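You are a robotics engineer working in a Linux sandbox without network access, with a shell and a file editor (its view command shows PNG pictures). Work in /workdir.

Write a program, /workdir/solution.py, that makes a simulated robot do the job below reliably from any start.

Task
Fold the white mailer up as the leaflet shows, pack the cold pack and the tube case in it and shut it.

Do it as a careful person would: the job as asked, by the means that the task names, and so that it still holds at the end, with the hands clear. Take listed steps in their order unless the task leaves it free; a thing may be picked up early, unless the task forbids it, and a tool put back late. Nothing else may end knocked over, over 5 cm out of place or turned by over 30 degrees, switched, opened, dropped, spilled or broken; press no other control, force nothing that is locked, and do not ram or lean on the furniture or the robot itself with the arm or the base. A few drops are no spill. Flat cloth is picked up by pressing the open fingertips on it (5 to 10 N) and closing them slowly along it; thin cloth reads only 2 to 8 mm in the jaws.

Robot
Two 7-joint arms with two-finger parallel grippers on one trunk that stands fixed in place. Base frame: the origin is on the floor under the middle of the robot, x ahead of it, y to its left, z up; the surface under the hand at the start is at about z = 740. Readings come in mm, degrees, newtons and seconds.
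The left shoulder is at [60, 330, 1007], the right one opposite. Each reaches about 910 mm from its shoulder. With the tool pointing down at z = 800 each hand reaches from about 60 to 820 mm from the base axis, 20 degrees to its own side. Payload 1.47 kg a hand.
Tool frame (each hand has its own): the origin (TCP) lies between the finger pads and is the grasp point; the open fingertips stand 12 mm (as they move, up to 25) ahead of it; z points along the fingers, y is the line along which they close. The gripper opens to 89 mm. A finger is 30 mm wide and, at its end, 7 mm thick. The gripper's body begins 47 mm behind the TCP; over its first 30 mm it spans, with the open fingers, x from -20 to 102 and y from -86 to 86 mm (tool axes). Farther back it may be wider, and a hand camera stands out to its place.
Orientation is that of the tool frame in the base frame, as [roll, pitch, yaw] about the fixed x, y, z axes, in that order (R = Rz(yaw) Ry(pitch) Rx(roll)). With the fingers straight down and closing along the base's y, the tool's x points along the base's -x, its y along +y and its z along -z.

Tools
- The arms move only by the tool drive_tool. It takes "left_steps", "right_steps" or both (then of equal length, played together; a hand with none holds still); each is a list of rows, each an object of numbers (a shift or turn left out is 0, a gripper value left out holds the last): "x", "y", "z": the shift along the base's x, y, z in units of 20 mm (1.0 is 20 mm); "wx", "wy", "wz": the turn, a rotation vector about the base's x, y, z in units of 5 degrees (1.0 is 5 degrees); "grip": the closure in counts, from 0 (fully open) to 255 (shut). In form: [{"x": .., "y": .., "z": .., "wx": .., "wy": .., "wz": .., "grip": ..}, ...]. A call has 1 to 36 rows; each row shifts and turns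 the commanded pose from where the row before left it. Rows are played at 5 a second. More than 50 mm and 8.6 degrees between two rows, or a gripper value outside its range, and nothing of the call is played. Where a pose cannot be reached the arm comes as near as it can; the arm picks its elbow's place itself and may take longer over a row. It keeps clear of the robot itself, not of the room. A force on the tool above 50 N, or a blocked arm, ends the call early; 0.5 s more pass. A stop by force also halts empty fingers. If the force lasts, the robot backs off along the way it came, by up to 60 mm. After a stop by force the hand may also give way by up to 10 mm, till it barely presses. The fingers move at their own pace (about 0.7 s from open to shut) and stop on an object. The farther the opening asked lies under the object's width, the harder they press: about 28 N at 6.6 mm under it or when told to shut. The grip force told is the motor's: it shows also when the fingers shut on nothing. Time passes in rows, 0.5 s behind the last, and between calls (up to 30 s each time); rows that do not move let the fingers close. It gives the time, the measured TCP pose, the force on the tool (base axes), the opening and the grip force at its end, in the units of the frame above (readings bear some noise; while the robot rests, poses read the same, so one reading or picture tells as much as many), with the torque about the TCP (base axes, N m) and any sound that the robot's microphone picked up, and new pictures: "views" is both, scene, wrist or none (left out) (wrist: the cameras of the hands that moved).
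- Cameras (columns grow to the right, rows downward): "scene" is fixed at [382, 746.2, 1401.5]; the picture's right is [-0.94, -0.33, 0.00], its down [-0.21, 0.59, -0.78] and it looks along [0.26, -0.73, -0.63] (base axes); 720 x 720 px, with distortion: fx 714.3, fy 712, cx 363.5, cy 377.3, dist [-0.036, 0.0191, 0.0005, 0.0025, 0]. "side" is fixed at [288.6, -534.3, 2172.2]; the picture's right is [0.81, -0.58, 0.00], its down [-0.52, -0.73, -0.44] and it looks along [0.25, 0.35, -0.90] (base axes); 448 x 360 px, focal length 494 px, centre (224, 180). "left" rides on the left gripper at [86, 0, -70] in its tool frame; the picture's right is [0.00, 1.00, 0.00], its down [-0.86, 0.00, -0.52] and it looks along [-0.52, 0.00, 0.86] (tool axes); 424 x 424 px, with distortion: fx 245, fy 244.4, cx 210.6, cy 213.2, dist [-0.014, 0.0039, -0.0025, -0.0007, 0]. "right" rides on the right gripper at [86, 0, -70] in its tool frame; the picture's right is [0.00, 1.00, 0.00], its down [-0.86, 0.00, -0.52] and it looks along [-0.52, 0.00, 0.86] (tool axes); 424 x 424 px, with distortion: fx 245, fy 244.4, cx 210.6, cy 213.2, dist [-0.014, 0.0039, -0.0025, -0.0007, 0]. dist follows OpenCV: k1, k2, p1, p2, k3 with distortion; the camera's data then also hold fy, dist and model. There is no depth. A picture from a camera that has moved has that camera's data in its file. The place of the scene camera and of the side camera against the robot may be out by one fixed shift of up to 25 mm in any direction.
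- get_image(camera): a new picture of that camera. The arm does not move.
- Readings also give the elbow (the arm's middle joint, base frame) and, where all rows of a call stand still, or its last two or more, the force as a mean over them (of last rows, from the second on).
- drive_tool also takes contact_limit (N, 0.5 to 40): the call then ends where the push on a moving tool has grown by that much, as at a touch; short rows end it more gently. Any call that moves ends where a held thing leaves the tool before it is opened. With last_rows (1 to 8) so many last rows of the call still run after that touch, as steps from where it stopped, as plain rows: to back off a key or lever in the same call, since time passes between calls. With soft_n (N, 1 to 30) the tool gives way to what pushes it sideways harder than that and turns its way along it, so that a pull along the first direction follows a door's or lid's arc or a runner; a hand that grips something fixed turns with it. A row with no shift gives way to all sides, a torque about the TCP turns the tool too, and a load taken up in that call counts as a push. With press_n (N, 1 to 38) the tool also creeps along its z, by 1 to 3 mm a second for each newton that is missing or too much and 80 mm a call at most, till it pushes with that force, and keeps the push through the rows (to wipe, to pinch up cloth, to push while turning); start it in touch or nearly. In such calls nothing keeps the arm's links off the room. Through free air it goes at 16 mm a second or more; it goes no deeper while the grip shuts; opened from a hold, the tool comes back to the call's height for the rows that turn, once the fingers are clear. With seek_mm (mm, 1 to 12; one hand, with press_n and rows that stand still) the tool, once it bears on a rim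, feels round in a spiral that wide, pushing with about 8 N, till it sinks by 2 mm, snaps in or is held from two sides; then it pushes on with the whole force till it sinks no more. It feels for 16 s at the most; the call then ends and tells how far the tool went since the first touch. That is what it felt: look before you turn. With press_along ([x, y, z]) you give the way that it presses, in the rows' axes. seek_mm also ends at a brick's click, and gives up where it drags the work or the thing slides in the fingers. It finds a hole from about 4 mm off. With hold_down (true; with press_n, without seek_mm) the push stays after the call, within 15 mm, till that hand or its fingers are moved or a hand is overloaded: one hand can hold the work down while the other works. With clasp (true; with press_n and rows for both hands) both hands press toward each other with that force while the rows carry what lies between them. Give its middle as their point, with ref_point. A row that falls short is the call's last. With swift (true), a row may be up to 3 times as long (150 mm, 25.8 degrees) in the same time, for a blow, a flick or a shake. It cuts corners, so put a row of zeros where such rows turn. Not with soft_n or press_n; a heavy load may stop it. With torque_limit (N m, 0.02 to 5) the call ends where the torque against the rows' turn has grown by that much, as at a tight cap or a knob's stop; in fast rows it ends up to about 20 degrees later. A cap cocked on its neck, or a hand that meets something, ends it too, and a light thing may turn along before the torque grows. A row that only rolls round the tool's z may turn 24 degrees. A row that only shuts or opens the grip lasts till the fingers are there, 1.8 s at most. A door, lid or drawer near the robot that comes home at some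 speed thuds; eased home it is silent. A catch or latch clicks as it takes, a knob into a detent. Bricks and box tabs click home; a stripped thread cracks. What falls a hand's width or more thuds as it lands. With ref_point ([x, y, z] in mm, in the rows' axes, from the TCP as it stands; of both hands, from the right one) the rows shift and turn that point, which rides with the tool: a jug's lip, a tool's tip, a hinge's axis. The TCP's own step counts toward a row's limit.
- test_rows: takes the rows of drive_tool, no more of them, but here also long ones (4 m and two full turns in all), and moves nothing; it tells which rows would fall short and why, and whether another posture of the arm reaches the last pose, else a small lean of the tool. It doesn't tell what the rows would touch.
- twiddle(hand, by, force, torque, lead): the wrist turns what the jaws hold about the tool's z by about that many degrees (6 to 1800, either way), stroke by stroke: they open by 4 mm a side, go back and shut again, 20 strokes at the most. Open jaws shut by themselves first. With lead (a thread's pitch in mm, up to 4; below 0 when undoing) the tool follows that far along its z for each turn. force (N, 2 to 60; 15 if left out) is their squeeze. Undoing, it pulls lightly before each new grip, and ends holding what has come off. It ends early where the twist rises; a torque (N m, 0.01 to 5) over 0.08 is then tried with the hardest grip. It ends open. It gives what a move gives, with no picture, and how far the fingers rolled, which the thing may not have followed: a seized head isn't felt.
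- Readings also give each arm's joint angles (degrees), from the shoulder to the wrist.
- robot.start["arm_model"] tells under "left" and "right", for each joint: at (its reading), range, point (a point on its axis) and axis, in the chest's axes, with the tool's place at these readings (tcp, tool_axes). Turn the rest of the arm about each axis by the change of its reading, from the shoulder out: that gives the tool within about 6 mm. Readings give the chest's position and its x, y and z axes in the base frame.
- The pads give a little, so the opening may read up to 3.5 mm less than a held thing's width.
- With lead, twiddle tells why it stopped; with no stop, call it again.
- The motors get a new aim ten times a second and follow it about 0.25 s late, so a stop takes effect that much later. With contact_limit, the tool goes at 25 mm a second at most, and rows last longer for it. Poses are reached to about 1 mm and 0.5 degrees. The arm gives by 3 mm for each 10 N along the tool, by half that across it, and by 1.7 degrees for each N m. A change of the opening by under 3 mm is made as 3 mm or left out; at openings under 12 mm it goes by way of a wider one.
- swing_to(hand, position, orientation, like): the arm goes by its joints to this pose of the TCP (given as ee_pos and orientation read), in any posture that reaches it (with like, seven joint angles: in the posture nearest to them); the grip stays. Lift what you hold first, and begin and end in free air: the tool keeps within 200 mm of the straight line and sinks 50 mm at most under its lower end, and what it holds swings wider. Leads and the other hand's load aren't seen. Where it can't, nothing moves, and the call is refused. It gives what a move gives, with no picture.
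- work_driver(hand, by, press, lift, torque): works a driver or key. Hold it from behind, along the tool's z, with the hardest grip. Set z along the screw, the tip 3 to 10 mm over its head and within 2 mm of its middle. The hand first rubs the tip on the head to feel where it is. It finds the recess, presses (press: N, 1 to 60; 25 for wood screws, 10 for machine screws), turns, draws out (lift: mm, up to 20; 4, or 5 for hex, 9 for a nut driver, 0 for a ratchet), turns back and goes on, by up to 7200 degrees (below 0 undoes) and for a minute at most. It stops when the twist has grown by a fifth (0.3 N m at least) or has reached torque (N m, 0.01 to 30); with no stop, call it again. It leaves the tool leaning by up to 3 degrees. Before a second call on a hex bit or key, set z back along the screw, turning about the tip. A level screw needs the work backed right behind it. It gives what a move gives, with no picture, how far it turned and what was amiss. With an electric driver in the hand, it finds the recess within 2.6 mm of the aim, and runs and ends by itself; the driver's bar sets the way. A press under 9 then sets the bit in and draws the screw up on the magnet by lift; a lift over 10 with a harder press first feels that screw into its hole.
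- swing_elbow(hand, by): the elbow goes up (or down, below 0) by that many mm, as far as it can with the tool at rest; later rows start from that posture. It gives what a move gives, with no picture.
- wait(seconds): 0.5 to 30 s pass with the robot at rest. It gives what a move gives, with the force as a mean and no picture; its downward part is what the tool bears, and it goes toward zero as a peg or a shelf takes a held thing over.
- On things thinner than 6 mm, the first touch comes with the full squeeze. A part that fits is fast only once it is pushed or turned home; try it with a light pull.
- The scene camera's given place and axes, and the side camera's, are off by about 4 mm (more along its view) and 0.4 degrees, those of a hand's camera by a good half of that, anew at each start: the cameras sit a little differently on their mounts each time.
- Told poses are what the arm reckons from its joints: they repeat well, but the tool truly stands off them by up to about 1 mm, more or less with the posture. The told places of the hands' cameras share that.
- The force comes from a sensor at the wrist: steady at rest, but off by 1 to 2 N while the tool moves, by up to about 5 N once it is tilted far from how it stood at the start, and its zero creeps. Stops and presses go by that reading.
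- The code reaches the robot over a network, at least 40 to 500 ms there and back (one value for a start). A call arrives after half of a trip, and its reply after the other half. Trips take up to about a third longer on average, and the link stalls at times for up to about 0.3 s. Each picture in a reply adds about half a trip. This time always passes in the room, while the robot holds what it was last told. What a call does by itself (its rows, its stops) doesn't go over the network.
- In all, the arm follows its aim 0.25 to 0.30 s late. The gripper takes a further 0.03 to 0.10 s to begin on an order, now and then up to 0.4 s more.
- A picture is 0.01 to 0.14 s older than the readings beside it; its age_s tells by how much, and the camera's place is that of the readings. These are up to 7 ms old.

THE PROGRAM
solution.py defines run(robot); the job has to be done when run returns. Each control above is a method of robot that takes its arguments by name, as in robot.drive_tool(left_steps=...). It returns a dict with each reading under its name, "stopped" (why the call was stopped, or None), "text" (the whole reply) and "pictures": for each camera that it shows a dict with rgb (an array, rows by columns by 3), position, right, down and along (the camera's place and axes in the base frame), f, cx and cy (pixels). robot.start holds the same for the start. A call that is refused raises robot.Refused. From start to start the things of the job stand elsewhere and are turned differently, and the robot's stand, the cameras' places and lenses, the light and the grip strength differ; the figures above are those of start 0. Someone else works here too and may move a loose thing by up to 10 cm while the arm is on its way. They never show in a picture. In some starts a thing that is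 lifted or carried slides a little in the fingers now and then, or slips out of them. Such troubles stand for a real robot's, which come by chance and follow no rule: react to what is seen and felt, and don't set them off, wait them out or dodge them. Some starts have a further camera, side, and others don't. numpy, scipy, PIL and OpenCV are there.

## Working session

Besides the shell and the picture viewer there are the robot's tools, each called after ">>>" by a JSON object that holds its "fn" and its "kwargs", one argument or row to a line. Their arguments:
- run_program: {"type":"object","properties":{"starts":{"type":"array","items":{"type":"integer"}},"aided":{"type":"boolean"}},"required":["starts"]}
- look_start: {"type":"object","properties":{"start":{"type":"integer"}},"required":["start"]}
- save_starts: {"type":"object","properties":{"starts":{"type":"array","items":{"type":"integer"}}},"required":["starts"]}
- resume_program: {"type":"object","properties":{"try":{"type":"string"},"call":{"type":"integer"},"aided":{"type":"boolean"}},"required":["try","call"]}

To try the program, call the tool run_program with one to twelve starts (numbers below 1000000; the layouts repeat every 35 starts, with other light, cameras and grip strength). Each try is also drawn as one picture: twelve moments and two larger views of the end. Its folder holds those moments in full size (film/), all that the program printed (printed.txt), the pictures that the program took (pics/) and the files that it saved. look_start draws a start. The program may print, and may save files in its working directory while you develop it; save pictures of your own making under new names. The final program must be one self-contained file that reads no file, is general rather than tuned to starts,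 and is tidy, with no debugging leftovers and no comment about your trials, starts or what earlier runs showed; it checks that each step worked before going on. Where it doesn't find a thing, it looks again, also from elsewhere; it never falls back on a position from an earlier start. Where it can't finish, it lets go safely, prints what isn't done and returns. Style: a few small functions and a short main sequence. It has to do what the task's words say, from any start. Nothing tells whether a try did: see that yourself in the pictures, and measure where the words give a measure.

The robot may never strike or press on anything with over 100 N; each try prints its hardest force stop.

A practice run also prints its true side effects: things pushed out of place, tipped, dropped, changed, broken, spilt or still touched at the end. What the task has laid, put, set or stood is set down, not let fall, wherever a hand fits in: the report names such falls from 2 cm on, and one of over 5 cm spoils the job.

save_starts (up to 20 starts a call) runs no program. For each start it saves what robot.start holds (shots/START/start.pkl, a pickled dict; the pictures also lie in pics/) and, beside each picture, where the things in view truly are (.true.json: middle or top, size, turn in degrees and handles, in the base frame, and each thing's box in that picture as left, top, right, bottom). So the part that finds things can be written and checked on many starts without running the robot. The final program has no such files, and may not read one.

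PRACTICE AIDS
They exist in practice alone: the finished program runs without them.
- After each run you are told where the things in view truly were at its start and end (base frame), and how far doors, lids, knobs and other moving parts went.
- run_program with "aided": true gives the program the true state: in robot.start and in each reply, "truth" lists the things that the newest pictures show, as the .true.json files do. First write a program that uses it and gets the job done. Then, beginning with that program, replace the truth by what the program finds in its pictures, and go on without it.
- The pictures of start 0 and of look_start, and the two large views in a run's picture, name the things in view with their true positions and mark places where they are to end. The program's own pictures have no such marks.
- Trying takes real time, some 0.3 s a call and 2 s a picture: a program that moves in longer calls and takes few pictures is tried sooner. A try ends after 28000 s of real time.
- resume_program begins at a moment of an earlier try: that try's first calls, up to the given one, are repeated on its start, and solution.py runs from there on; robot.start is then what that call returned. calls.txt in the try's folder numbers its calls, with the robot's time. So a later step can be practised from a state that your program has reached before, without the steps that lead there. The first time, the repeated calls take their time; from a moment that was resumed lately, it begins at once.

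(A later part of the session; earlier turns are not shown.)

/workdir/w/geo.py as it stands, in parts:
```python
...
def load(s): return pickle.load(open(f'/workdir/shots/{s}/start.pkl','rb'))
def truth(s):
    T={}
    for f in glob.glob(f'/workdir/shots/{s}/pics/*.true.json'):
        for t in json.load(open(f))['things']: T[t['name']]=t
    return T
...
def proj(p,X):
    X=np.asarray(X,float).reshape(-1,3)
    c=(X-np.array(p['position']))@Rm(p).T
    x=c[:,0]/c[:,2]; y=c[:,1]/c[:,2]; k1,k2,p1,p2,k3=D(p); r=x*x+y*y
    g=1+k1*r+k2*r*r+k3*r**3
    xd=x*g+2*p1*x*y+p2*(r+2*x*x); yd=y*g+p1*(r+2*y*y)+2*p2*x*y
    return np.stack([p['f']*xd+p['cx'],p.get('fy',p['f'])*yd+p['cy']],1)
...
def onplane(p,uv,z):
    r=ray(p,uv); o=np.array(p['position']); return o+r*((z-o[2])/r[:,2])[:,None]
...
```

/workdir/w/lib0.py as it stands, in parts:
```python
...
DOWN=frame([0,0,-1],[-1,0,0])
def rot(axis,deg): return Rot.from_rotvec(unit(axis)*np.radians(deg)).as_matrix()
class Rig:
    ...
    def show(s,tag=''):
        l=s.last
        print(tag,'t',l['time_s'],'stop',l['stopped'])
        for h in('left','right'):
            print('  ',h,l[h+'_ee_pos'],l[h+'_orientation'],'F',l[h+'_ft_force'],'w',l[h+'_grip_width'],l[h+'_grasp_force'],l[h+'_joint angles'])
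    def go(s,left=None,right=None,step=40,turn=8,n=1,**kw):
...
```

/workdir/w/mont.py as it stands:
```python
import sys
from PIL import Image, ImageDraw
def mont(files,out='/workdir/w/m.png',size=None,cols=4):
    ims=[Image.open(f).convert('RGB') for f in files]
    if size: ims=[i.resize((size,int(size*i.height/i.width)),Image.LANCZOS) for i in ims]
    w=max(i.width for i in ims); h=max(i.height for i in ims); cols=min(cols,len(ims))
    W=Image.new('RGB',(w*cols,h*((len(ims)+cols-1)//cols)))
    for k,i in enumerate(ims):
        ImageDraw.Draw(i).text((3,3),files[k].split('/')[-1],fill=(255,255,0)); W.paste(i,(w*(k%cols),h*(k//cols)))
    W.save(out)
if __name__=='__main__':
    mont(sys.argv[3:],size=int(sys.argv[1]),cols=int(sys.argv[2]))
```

View /workdir/w/m.png

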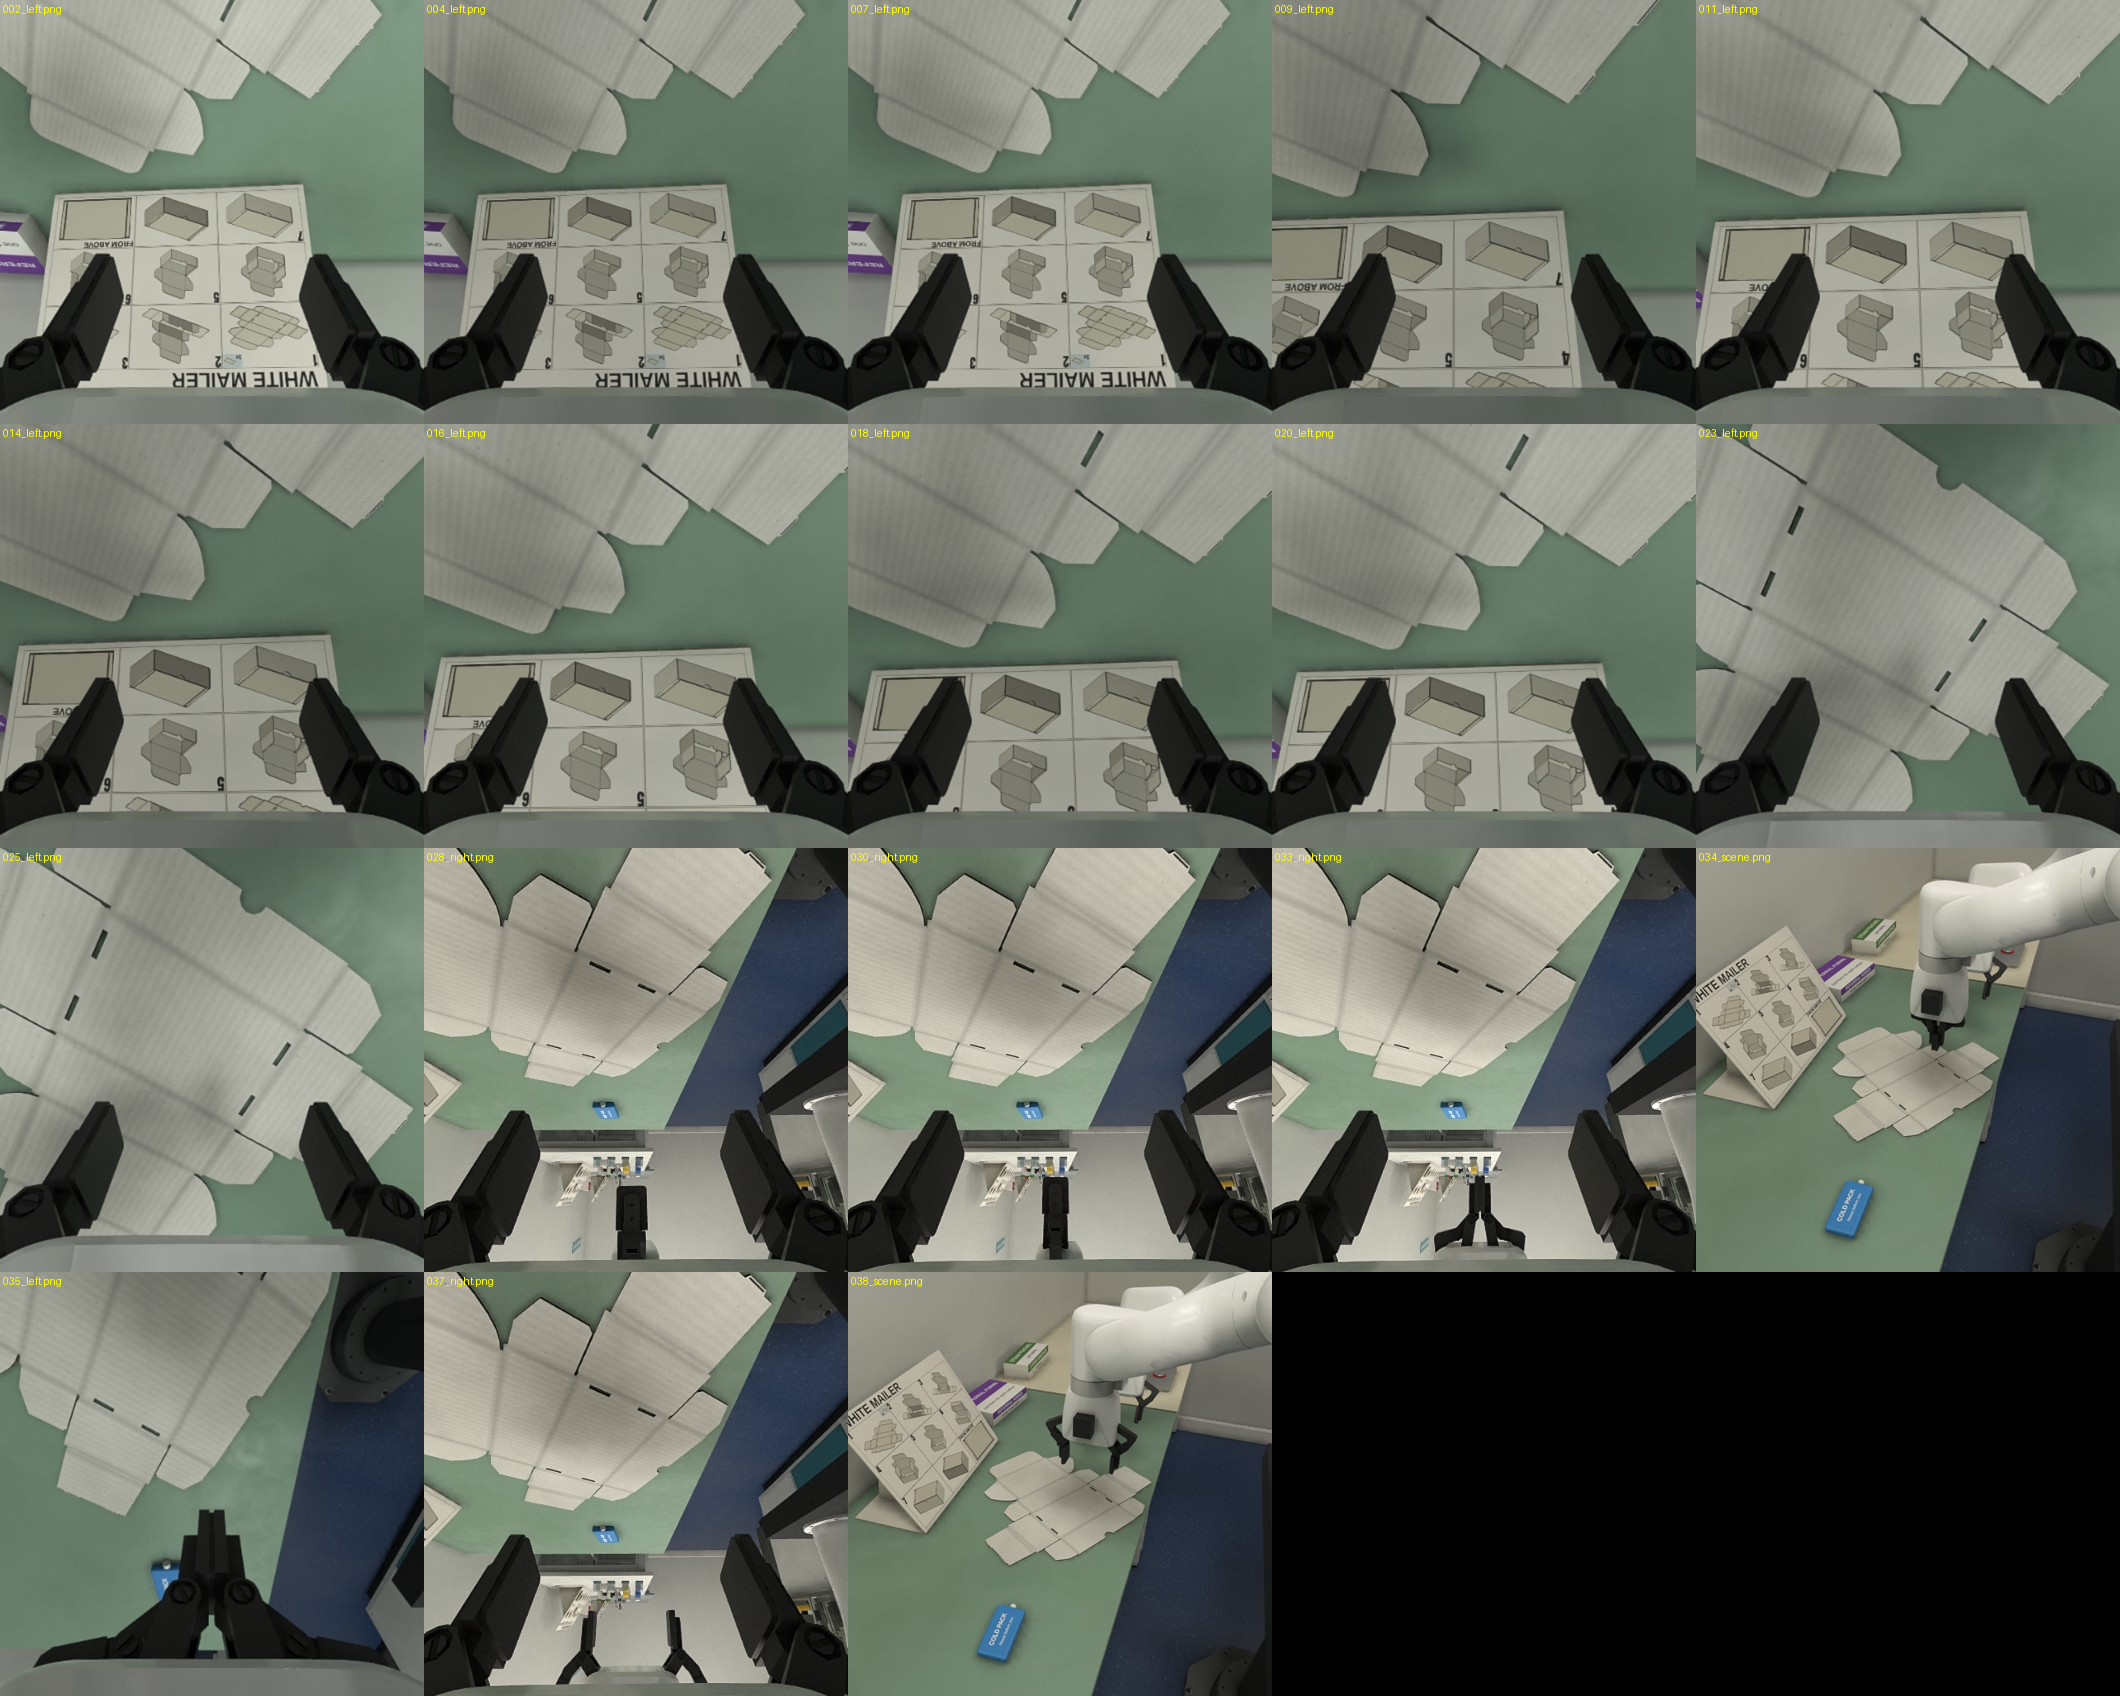

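```bash
cd /workdir; cd w; python3 -c "
from geo import *
p=load(4)['pictures']['scene']
print(onplane(p,[(110,473),(235,283)],740))
"; cd ..; cat w/lib0.py > solution.py; cat >> solution.py <<'E'
def run(robot):
    g=Rig(robot)
    g.go(right=([450,-500,1000],DOWN))
    R=rot([0,1,0],-25)@DOWN
    for (x,z) in [(790,960),(730,880)]:
        for y in (170,50,-70):
            h='left'
            if y<0:
                g.go(left=([500,400,1000],DOWN)); h='right'
            g.go(**{h:([x,y,z],R)}); robot.get_image(camera=h)
        g.go(right=([450,-500,1000],DOWN))
    # blank from above
    g.go(left=([500,400,1000],DOWN))
    R=rot([0,1,0],25)@DOWN
    for xy in [(400,-50),(420,-200),(520,-20),(590,0)]:
        g.go(right=([xy[0]-30,xy[1]-30,880],R)); robot.get_image(camera='right')
    g.go(right=([450,-300,1000],DOWN))
    for xy in [(380,100)]:
        g.go(left=([xy[0]-30,xy[1],880],R)); robot.get_image(camera='left')
    # gripper
    Rr=rot([0,0,1],90)@rot([0,1,0],-58)@DOWN
    g.go(left=([500,150,900],DOWN,255),right=([500,-100,900],Rr)); robot.get_image(camera='right'); g.show()
    g.go(left=([500,150,900],rot([0,0,1],90)@DOWN,255)); robot.get_image(camera='right'); g.show()
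    g.go(left=([500,60,900],rot([0,0,1],90)@DOWN,255)); robot.get_image(camera='right'); g.show()
    g.go(left=([500,60,900],rot([0,0,1],90)@DOWN,128),n=4); robot.get_image(camera='right'); g.show()
    g.go(left=([500,60,900],rot([0,0,1],90)@DOWN,0),n=4); robot.get_image(camera='right'); g.show()
    g.go(left=([500,150,900],rot([0,0,1],90)@DOWN,0),n=4); robot.get_image(camera='right'); g.show()
E
```

```text
[[ 764.35141738  210.41524865  740.        ]
 [ 779.63415051 -253.11674713  740.        ]]
```

>>> {"fn": "run_program", "kwargs": {
  "starts": [4],
  "aided": true
}}

```text
start 4: the program ran to its end; ended at 67 s after 41 calls; force stops 0; side effects: none; picture: runs/004_start4/film.png
truly, at the start (base frame, mm): white mailer middle [406.0, -47.0, 741.0], turned -76.0 degrees; cold pack middle [601.0, 326.0, 748.0], turned 172.0 degrees; white mailer inside top [410.0, -46.0, 743.0], turned -76.0 degrees; tube case middle [483.0, -349.0, 751.0], turned -6.0 degrees; white mailer right inner wall middle [454.0, -235.0, 741.0], turned to 0.0 degrees (shut 90.0, open 0.0); white mailer right wall top middle [446.0, -201.0, 741.0], turned to 0.0 degrees (shut 90.0, open 0.0); white mailer right front ear middle [353.0, -178.0, 741.0], turned to -0.0 degrees (shut 90.0, open 0.0); white mailer right outer wall middle [437.0, -168.0, 741.0], turned to -0.0 degrees (shut 90.0, open 0.0); white mailer left outer wall middle [375.0, 74.0, 741.0], turned to -0.0 degrees (shut 90.0, open 0.0); white mailer left wall top middle [366.0, 108.0, 741.0], turned to 0.0 degrees (shut 90.0, open 0.0); white mailer left inner wall middle [357.0, 141.0, 741.0], turned to 0.0 degrees (shut 90.0, open 0.0); white mailer left back ear middle [459.0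, 85.0, 741.0], turned to 0.0 degrees (shut 90.0, open 0.0); white mailer left front ear middle [296.0, 42.0, 741.0], turned to -0.0 degrees (shut 90.0, open 0.0); white mailer right back ear middle [516.0, -136.0, 741.0], turned to 0.0 degrees (shut 90.0, open 0.0); white mailer front wall middle [323.0, -68.0, 741.0], turned to 0.0 degrees (shut 90.0, open 0.0); white mailer back wall middle [489.0, -25.0, 741.0], turned to -0.0 degrees (shut 90.0, open 0.0)
truly, at the end (base frame, mm): white mailer middle [406.0, -47.0, 741.0], turned -76.0 degrees; cold pack middle [601.0, 326.0, 748.0], turned 172.0 degrees; white mailer inside top [410.0, -46.0, 743.0], turned -76.0 degrees; tube case middle [483.0, -349.0, 751.0], turned -6.0 degrees; white mailer left lid wing middle [544.0, 98.0, 741.0], turned to 0.0 degrees (shut 90.0, open 0.0); white mailer left back ear middle [459.0, 85.0, 741.0], turned to 0.0 degrees (shut 90.0, open 0.0); white mailer right outer wall middle [437.0, -168.0, 741.0], turned to -0.0 degrees (shut 90.0, open 0.0); white mailer right back ear middle [516.0, -136.0, 741.0], turned to 0.0 degrees (shut 90.0, open 0.0); white mailer right wall top middle [446.0, -201.0, 741.0], turned to 0.0 degrees (shut 90.0, open 0.0); white mailer right inner wall middle [454.0, -235.0, 741.0], turned to 0.0 degrees (shut 90.0, open 0.0); white mailer left wall top middle [366.0, 108.0, 741.0], turned to 0.0 degrees (shut 90.0, open 0.0); white mailer left inner wall middle [357.0, 141.0, 741.0], turned to 0.0 degrees (shut 90.0, open 0.0); white mailer left outer wall middle [375.0, 74.0, 741.0], turned to -0.0 degrees (shut 90.0, open 0.0); white mailer right lid wing middle [596.0, -106.0, 741.0], turned to 0.0 degrees (shut 90.0, open 0.0); white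 mailer right front ear middle [353.0, -178.0, 741.0], turned to -0.0 degrees (shut 90.0, open 0.0); white mailer lid middle [570.0, -4.0, 741.0], turned to -0.0 degrees (shut 90.0, open 0.0)
truly, parts that move: white mailer right inner wall turns from 90 (shut) to 0 (open) degrees: 0 at the start, 0 to 0 on the way, 0 at the end; white mailer right wall top turns from 90 (shut) to 0 (open) degrees: 0 at the start, 0 to 0 on the way, 0 at the end; white mailer right front ear turns from 90 (shut) to 0 (open) degrees: -0 at the start, -0 to -0 on the way, -0 at the end; white mailer right outer wall turns from 90 (shut) to 0 (open) degrees: -0 at the start, -0 to -0 on the way, -0 at the end; white mailer left outer wall turns from 90 (shut) to 0 (open) degrees: -0 at the start, -0 to -0 on the way, -0 at the end; white mailer left wall top turns from 90 (shut) to 0 (open) degrees: 0 at the start, 0 to 0 on the way, 0 at the end; white mailer left inner wall turns from 90 (shut) to 0 (open) degrees: 0 at the start, 0 to 0 on the way, 0 at the end; white mailer left back ear turns from 90 (shut) to 0 (open) degrees: 0 at the start, 0 to 0 on the way, 0 at the end
 t 55.6 stop None
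   left [454.2, 135.7, 894.0] [-179.5, -7.5, 179.9] F [-0.2, -0.1, 0.0] w 0.0 23.1 [-47.3, 15.0, 75.3, 123.1, -12.2, 60.1, -145.0]
   right [482.5, -166.7, 934.4] [166.0, 38.1, -129.1] F [0.3, -0.1, -0.1] w 88.7 0.1 [106.3, -115.7, -69.5, 137.8, -84.5, 82.9, -175.2]
 t 59.1 stop None
   left [500.3, 150.0, 899.8] [179.9, 0.1, -89.8] F [-0.3, -0.2, -0.1] w 0.0 22.6 [-31.9, 9.9, 56.1, 121.6, -10.3, 53.5, -59.9]
   right [482.3, -167.6, 934.5] [166.0, 38.1, -129.2] F [0.4, 0.0, -0.1] w 88.7 0.1 [106.3, -115.6, -69.5, 137.8, -84.4, 82.9, -175.2]
 t 60.8 stop None
   left [499.9, 60.3, 900.4] [179.9, -0.3, -90.2] F [-0.2, 0.4, -0.2] w 0.0 22.5 [-17.7, 20.3, 53.8, 112.0, -19.1, 57.1, -45.2]
   right [482.2, -167.7, 934.5] [166.0, 38.1, -129.2] F [0.3, 0.2, -0.1] w 88.7 0.0 [106.2, -115.6, -69.5, 137.8, -84.4, 82.9, -175.2]
 t 62.7 stop None
   left [499.8, 59.8, 900.6] [179.9, -0.3, -90.2] F [-0.1, 0.0, 0.0] w 43.9 0.0 [-17.6, 20.4, 53.8, 111.9, -19.2, 57.2, -45.1]
   right [482.2, -167.6, 934.5] [166.0, 38.1, -129.2] F [0.4, 0.2, 0.1] w 88.7 0.1 [106.3, -115.6, -69.5, 137.8, -84.4, 82.9, -175.2]
 t 64.5 stop None
   left [499.8, 59.6, 899.5] [-179.8, 0.3, -89.7] F [0.0, -0.1, 0.0] w 88.7 0.2 [-16.9, 20.4, 53.4, 111.9, -19.8, 57.2, -44.0]
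   right [482.2, -167.6, 934.5] [166.0, 38.1, -129.2] F [0.4, 0.3, 0.0] w 88.7 0.0 [106.2, -115.6, -69.5, 137.8, -84.4, 82.9, -175.2]
 t 66.3 stop None
   left [499.0, 150.1, 900.1] [179.9, 0.1, -90.4] F [-0.1, -0.2, -0.4] w 88.7 0.1 [-33.2, 9.9, 57.3, 121.8, -10.5, 53.4, -60.3]
   right [482.2, -167.6, 934.5] [166.0, 38.1, -129.2] F [0.1, 0.1, 0.0] w 88.7 0.1 [106.2, -115.6, -69.5, 137.8, -84.4, 82.9, -175.2]
```

```bash
cd /workdir; python3 w/mont.py 424 5 runs/004_start4/pics/0{0[1-9],[1-9]*}_*.png
```

```text
(no output)
```

View /workdir/w/m.png

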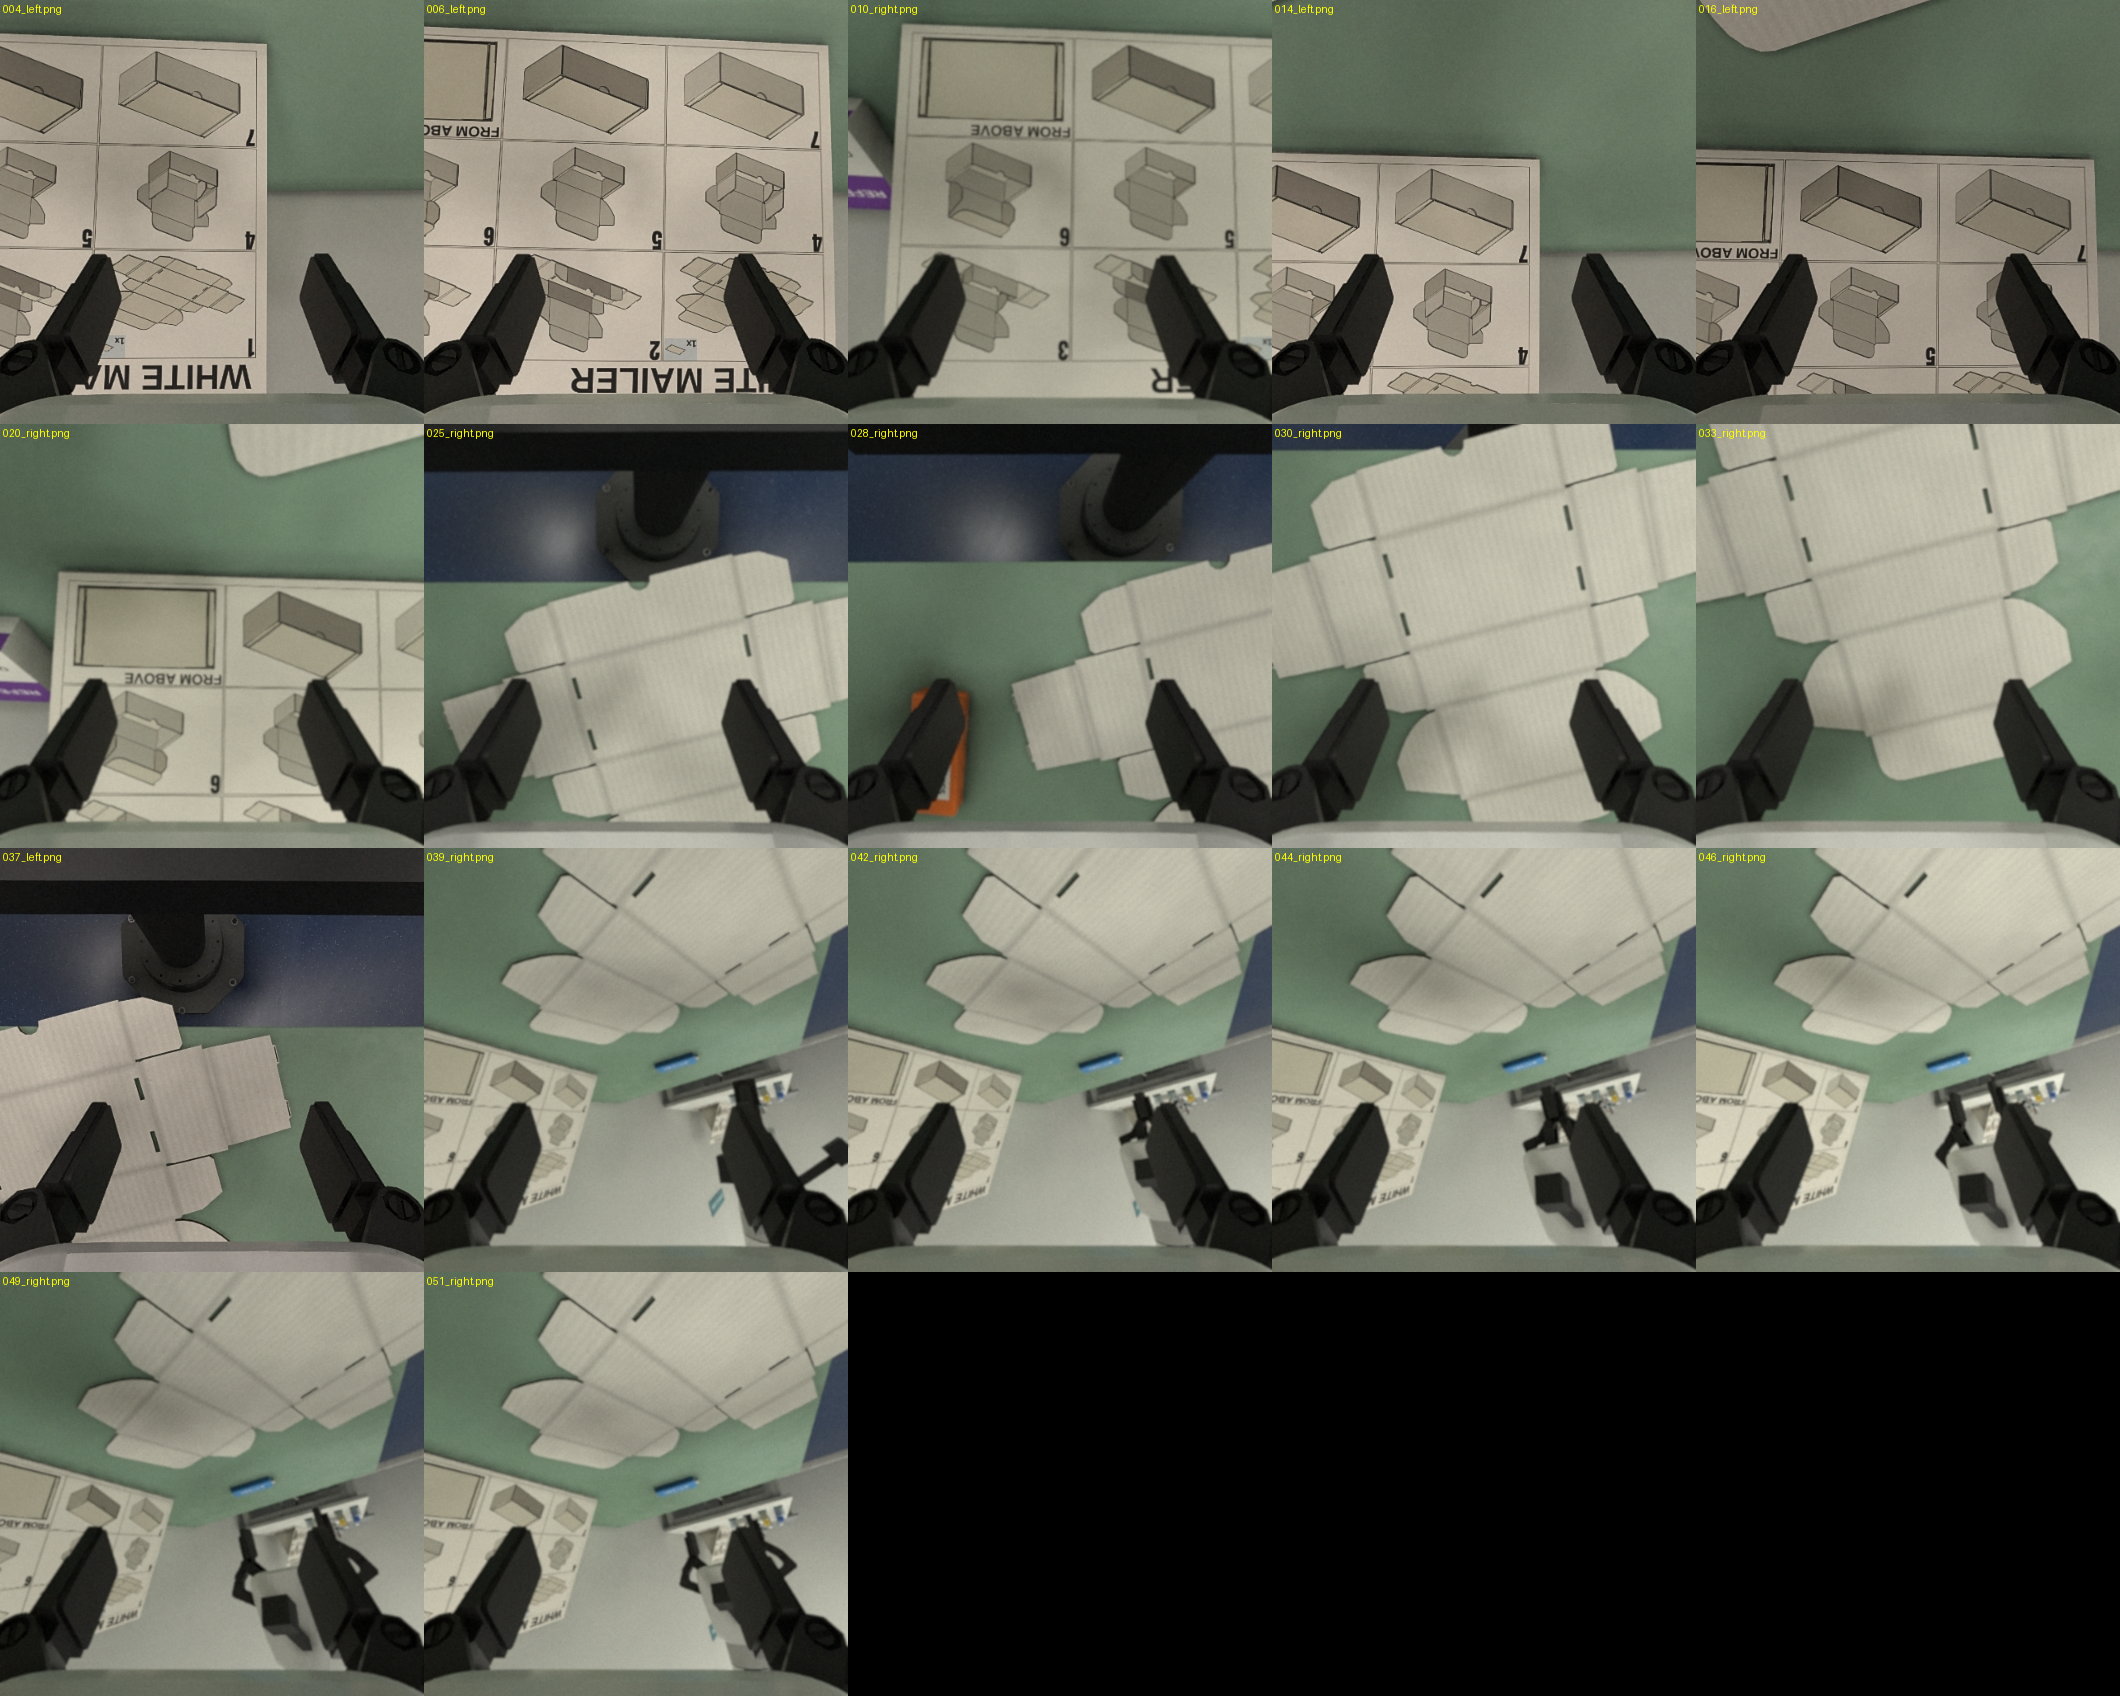

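```bash
cd /workdir/w; cat > ortho1.py <<'E'
from geo import *
from PIL import Image
import glob
# mailer frame: u along the long side (to the mailer's right), v to the back
def mframe(T):
    a=np.radians(T['white mailer']['yaw']); return np.array(T['white mailer']['centre']), np.array([np.cos(a),np.sin(a),0]), np.array([-np.sin(a),np.cos(a),0])
acc={}
for s in range(35):
    T=truth(s); c,u,v=mframe(T)
    for n,t in T.items():
        if 'mailer ' in n:
            for k in('centre','pivot','handles','top'):
                if k in t:
                    q=np.array(t[k]).reshape(-1,3)[0]-c
                    acc.setdefault((n,k),[]).append([q@u,q@v,q[2]])
for k in sorted(acc): print(k,len(acc[k]),np.round(np.mean(acc[k],0),1))
def mo(p,c,u,v,z,res=0.4):
    us=np.arange(-240,240,res); vs=np.arange(300,-140,-res)
    V,U=np.meshgrid(vs,us,indexing='ij')
    X=c+U[...,None]*u+V[...,None]*v; X[...,2]=z
    uv=proj(p,X).reshape(U.shape+(2,)).astype(np.float32)
    return cv2.remap(p['rgb'],uv[...,0],uv[...,1],cv2.INTER_CUBIC)
T=truth(3); c,u,v=mframe(T)
o=mo(load(3)['pictures']['scene'],c,u,v,743).copy()
for x in range(-240,241,20):
    cv2.line(o,(int((x+240)/.4),0),(int((x+240)/.4),1100),(255,255,0) if x%100==0 else (150,150,255),1); cv2.putText(o,str(x),(int((x+240)/.4),12),0,0.4,(255,0,0))
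for y in range(-140,301,20):
    cv2.line(o,(0,int((300-y)/.4)),(1200,int((300-y)/.4)),(255,255,0) if y%100==0 else (150,150,255),1); cv2.putText(o,str(y),(0,int((300-y)/.4)),0,0.4,(255,0,0))
Image.fromarray(o).save('a.png')
a=Image.open('../runs/004_start4/pics/004_left.png').rotate(180).crop((160,50,424,400)).resize((660,875),Image.LANCZOS)
b=Image.open('../runs/004_start4/pics/006_left.png').rotate(180).crop((160,50,424,400)).resize((660,875),Image.LANCZOS)
c=Image.open('../runs/004_start4/pics/010_right.png').rotate(180).crop((160,50,424,400)).resize((660,875),Image.LANCZOS)
W=Image.new('RGB',(1980,875)); W.paste(a,(0,0));W.paste(b,(660,0));W.paste(c,(1320,0)); W.save('m.png')
E
python3 ortho1.py
```

```text
('white mailer back wall', 'centre') 29 [ 0.1 85.6  0. ]
('white mailer back wall', 'pivot') 29 [ 0.1 54.   0. ]
('white mailer front wall', 'centre') 24 [  0.1 -85.2   0. ]
('white mailer front wall', 'pivot') 24 [  0.  -54.1   0. ]
('white mailer inside', 'top') 35 [-0.  4.  2.]
('white mailer left back ear', 'centre') 26 [-113.7   84.1    0. ]
('white mailer left back ear', 'handles') 26 [-131.8   80.3    0. ]
('white mailer left back ear', 'pivot') 26 [-89.7  86.3   0. ]
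('white mailer left front ear', 'centre') 23 [-113.6  -84.3    0. ]
('white mailer left front ear', 'handles') 23 [-131.9  -80.4    0. ]
('white mailer left front ear', 'pivot') 23 [-89.8 -86.4   0. ]
('white mailer left inner wall', 'centre') 22 [-194.   -0.    0.]
('white mailer left inner wall', 'handles') 22 [-217.4   -0.     0. ]
('white mailer left inner wall', 'pivot') 22 [-1.63e+02 -1.00e-01  0.00e+00]
('white mailer left lid wing', 'centre') 21 [-105.1  169.8    0. ]
('white mailer left lid wing', 'handles') 21 [-127.8  180.3    0. ]
('white mailer left lid wing', 'pivot') 21 [-81.9 167.9   0. ]
('white mailer left outer wall', 'centre') 25 [-1.249e+02 -1.000e-01  0.000e+00]
('white mailer left outer wall', 'pivot') 25 [-93.2  -0.    0. ]
('white mailer left wall top', 'centre') 22 [-159.9   -0.2    0. ]
('white mailer left wall top', 'pivot') 22 [-1.562e+02 -1.000e-01  0.000e+00]
('white mailer lid', 'centre') 20 [  0.4 169.5   0. ]
('white mailer lid', 'pivot') 20 [  0.3 116.8   0. ]
('white mailer right back ear', 'centre') 18 [114.   83.7   0. ]
('white mailer right back ear', 'handles') 18 [132.1  79.9   0. ]
('white mailer right back ear', 'pivot') 18 [90.2 85.9  0. ]
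('white mailer right front ear', 'centre') 25 [113.8 -84.1   0. ]
('white mailer right front ear', 'handles') 25 [132.  -80.3   0. ]
('white mailer right front ear', 'pivot') 25 [ 89.9 -86.3   0. ]
('white mailer right inner wall', 'centre') 20 [194.2  -0.2   0. ]
('white mailer right inner wall', 'handles') 20 [217.4  -0.3   0. ]
('white mailer right inner wall', 'pivot') 20 [163.2  -0.3   0. ]
('white mailer right lid wing', 'centre') 16 [105.8 169.3   0. ]
('white mailer right lid wing', 'handles') 16 [128.7 179.6   0. ]
('white mailer right lid wing', 'pivot') 16 [ 82.6 167.7   0. ]
('white mailer right outer wall', 'centre') 26 [125.2   0.    0. ]
('white mailer right outer wall', 'pivot') 26 [93.3 -0.2  0. ]
('white mailer right wall top', 'centre') 23 [ 1.6e+02 -1.0e-01  0.0e+00]
('white mailer right wall top', 'pivot') 23 [ 1.565e+02 -1.000e-01  0.000e+00]
('white mailer tuck flap', 'centre') 17 [  0.7 249.7   0. ]
('white mailer tuck flap', 'handles') 17 [  0.7 269.7   0. ]
('white mailer tuck flap', 'pivot') 17 [  0.5 221.5   0. ]
```

View /workdir/w/m.png

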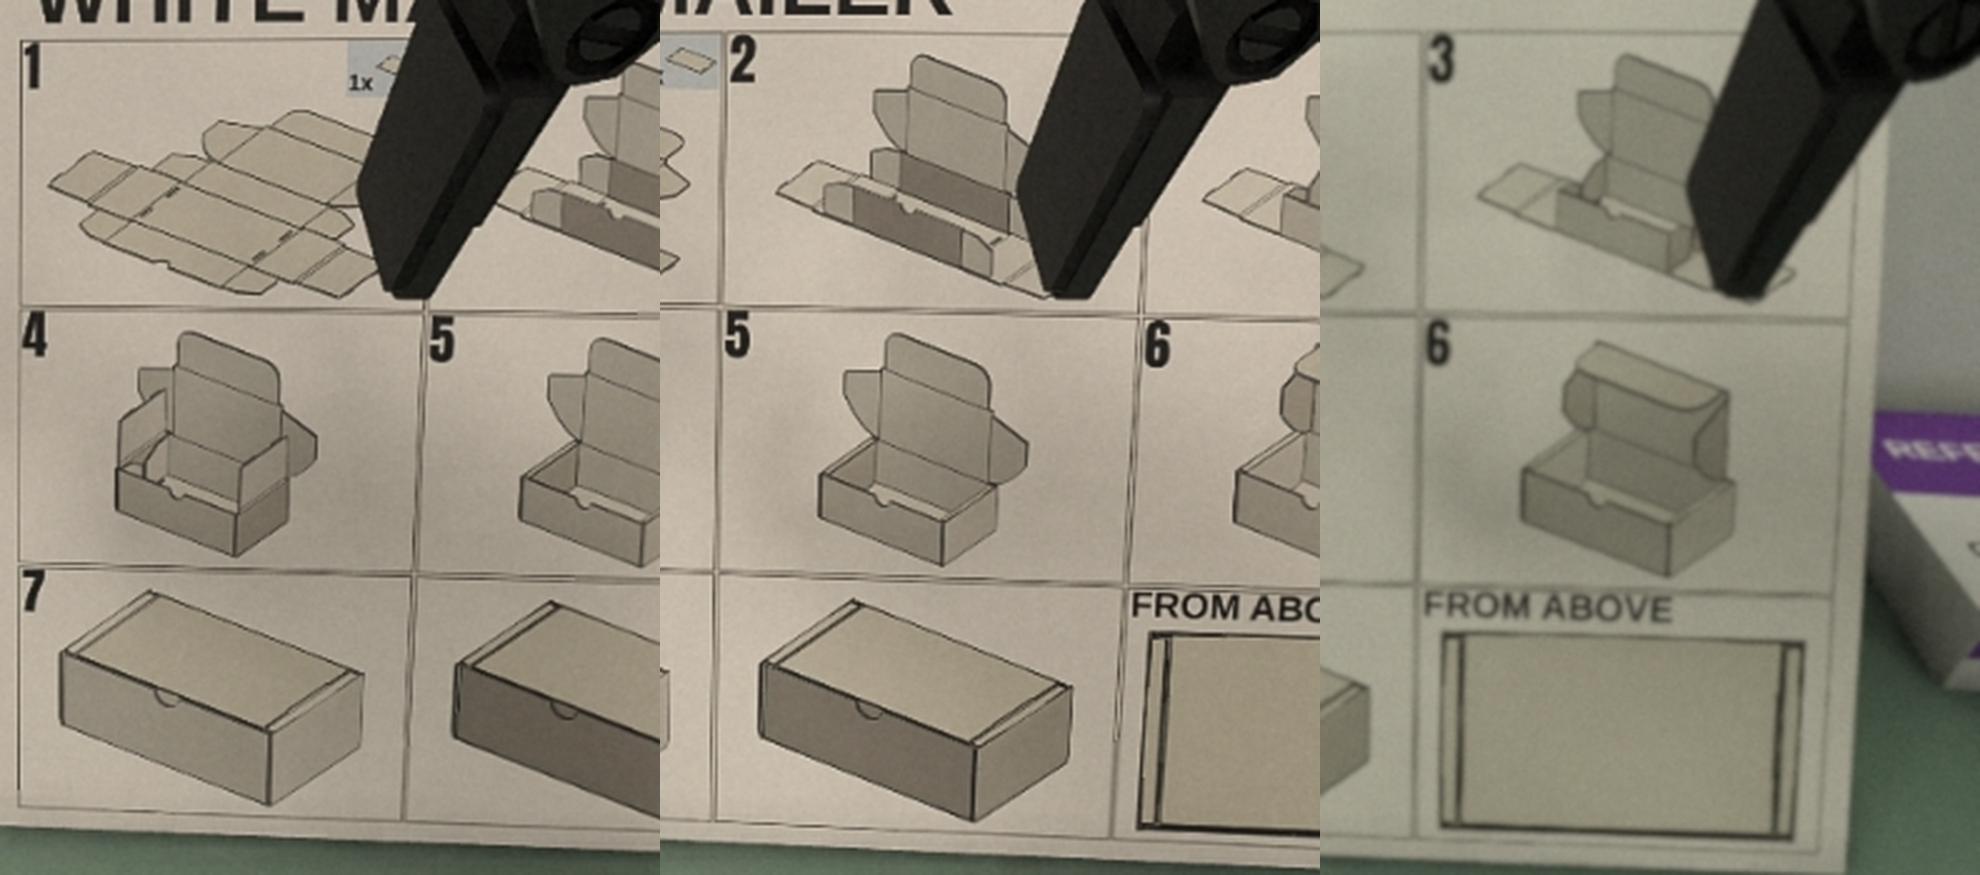

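View /workdir/w/a.png

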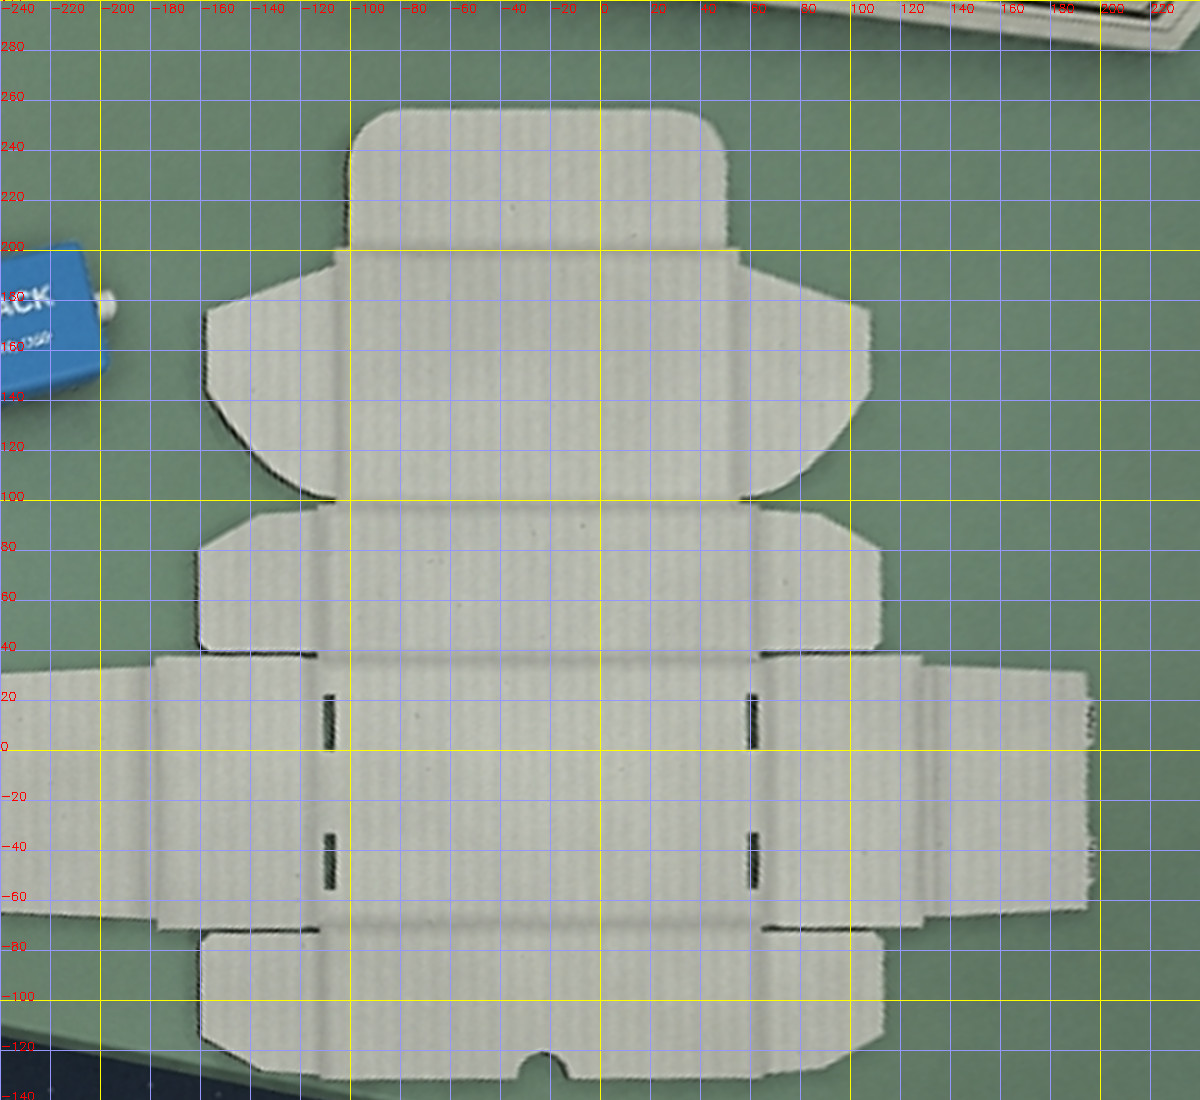

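```bash
cd /workdir; pip list 2>/dev/null | head -40
cat > w/kin.py <<'E'
import numpy as np, pickle
from scipy.spatial.transform import Rotation as Rot
M=pickle.load(open('/workdir/shots/0/start.pkl','rb'))['arm_model']
def rv(a,t):
    K=np.array([[0,-a[2],a[1]],[a[2],0,-a[0]],[-a[1],a[0],0]]); return np.eye(3)+np.sin(t)*K+(1-np.cos(t))*K@K
def fk(h,q,full=False):
    m=M[h]; R=np.eye(3); t=np.zeros(3); P=[];A=[];Rs=[]
    for a,p,q0,qi in zip(m['axis'],m['point'],m['at'],q):
        a=np.array(a)/np.linalg.norm(a); p=np.array(p)
        P.append(R@p+t+[0,0,1007]);A.append(R@a)
        Q=rv(a,np.radians(qi-q0)); t=t+R@(p-Q@p); R=R@Q
    tcp=R@m['tcp']+t+[0,0,1007]; Rt=R@np.array(m['tool_axes']).T
    return (tcp,Rt,np.array(P),np.array(A)) if full else (tcp,Rt)
def ik(h,p,R,q0,qpref=None,it=80):
    q=np.array(q0,float); lo,hi=np.array(M[h]['range']).T
    for i in range(it):
        t,Rt,P,A=fk(h,q,True)
        e=np.r_[(p-t)/200,Rot.from_matrix(R@Rt.T).as_rotvec()]
        J=np.vstack([np.cross(A,t-P).T/200,A.T])
        Ji=J.T@np.linalg.inv(J@J.T+1e-3*np.eye(6))
        d=Ji@e
        if qpref is not None and i<it-20:
            w=np.array([0,0,1,0,0,0,0.]); d+=(np.eye(7)-Ji@J)@(w*np.radians(qpref-q))*0.5
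        d*=min(1,0.3/np.abs(d).max()) if np.abs(d).max()>0 else 1
        q=np.clip(q+np.degrees(d),lo+2,hi-2)
    t,Rt=fk(h,q)
    return q,np.linalg.norm(t-p),np.degrees(np.linalg.norm(Rot.from_matrix(R@Rt.T).as_rotvec()))
if __name__=='__main__':
    np.set_printoptions(precision=1,suppress=True)
    print(fk('left',[26.4, 16.0, -2.0, 99.6, 0.6, 64.4, -65.4]))
    for h in('left','right'):
        t,Rt,P,A=fk(h,np.zeros(7),True); print(t,Rt,P,A,sep='\n')
E
python3 w/kin.py
```

```text
(array([559.7, 101. , 949.4]), array([[ 0., -1.,  0.],
       [-1., -0.,  0.],
       [-0., -0., -1.]]))
[ -41.   330.1 1889.3]
[[-1. -0. -0.]
 [ 0. -1.  0.]
 [-0.  0.  1.]]
[[  60.   330.  1007. ]
 [  60.   330.  1007. ]
 [  60.   330.  1300. ]
 [ 112.5  330.  1300. ]
 [  35.   330.  1642.5]
 [  35.   330.  1642.5]
 [ -41.   330.1 1739.5]]
[[ 0.  0. -1.]
 [ 0.  1.  0.]
 [ 0. -0. -1.]
 [ 0.  1. -0.]
 [-0. -0. -1.]
 [ 0.  1. -0.]
 [ 0. -0. -1.]]
[ -41.1 -329.9 1889.3]
[[-1. -0.  0.]
 [ 0. -1.  0.]
 [ 0.  0.  1.]]
[[  60.  -330.  1007. ]
 [  60.  -330.  1007. ]
 [  60.  -330.  1300. ]
 [ 112.5 -330.1 1300. ]
 [  35.  -330.  1642.5]
 [  35.  -330.  1642.5]
 [ -41.1 -330.  1739.5]]
[[ 0.  0.  1.]
 [-0.  1.  0.]
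 [-0.  0.  1.]
 [-0.  1. -0.]
 [ 0. -0.  1.]
 [ 0.  1.  0.]
 [ 0.  0.  1.]]
```

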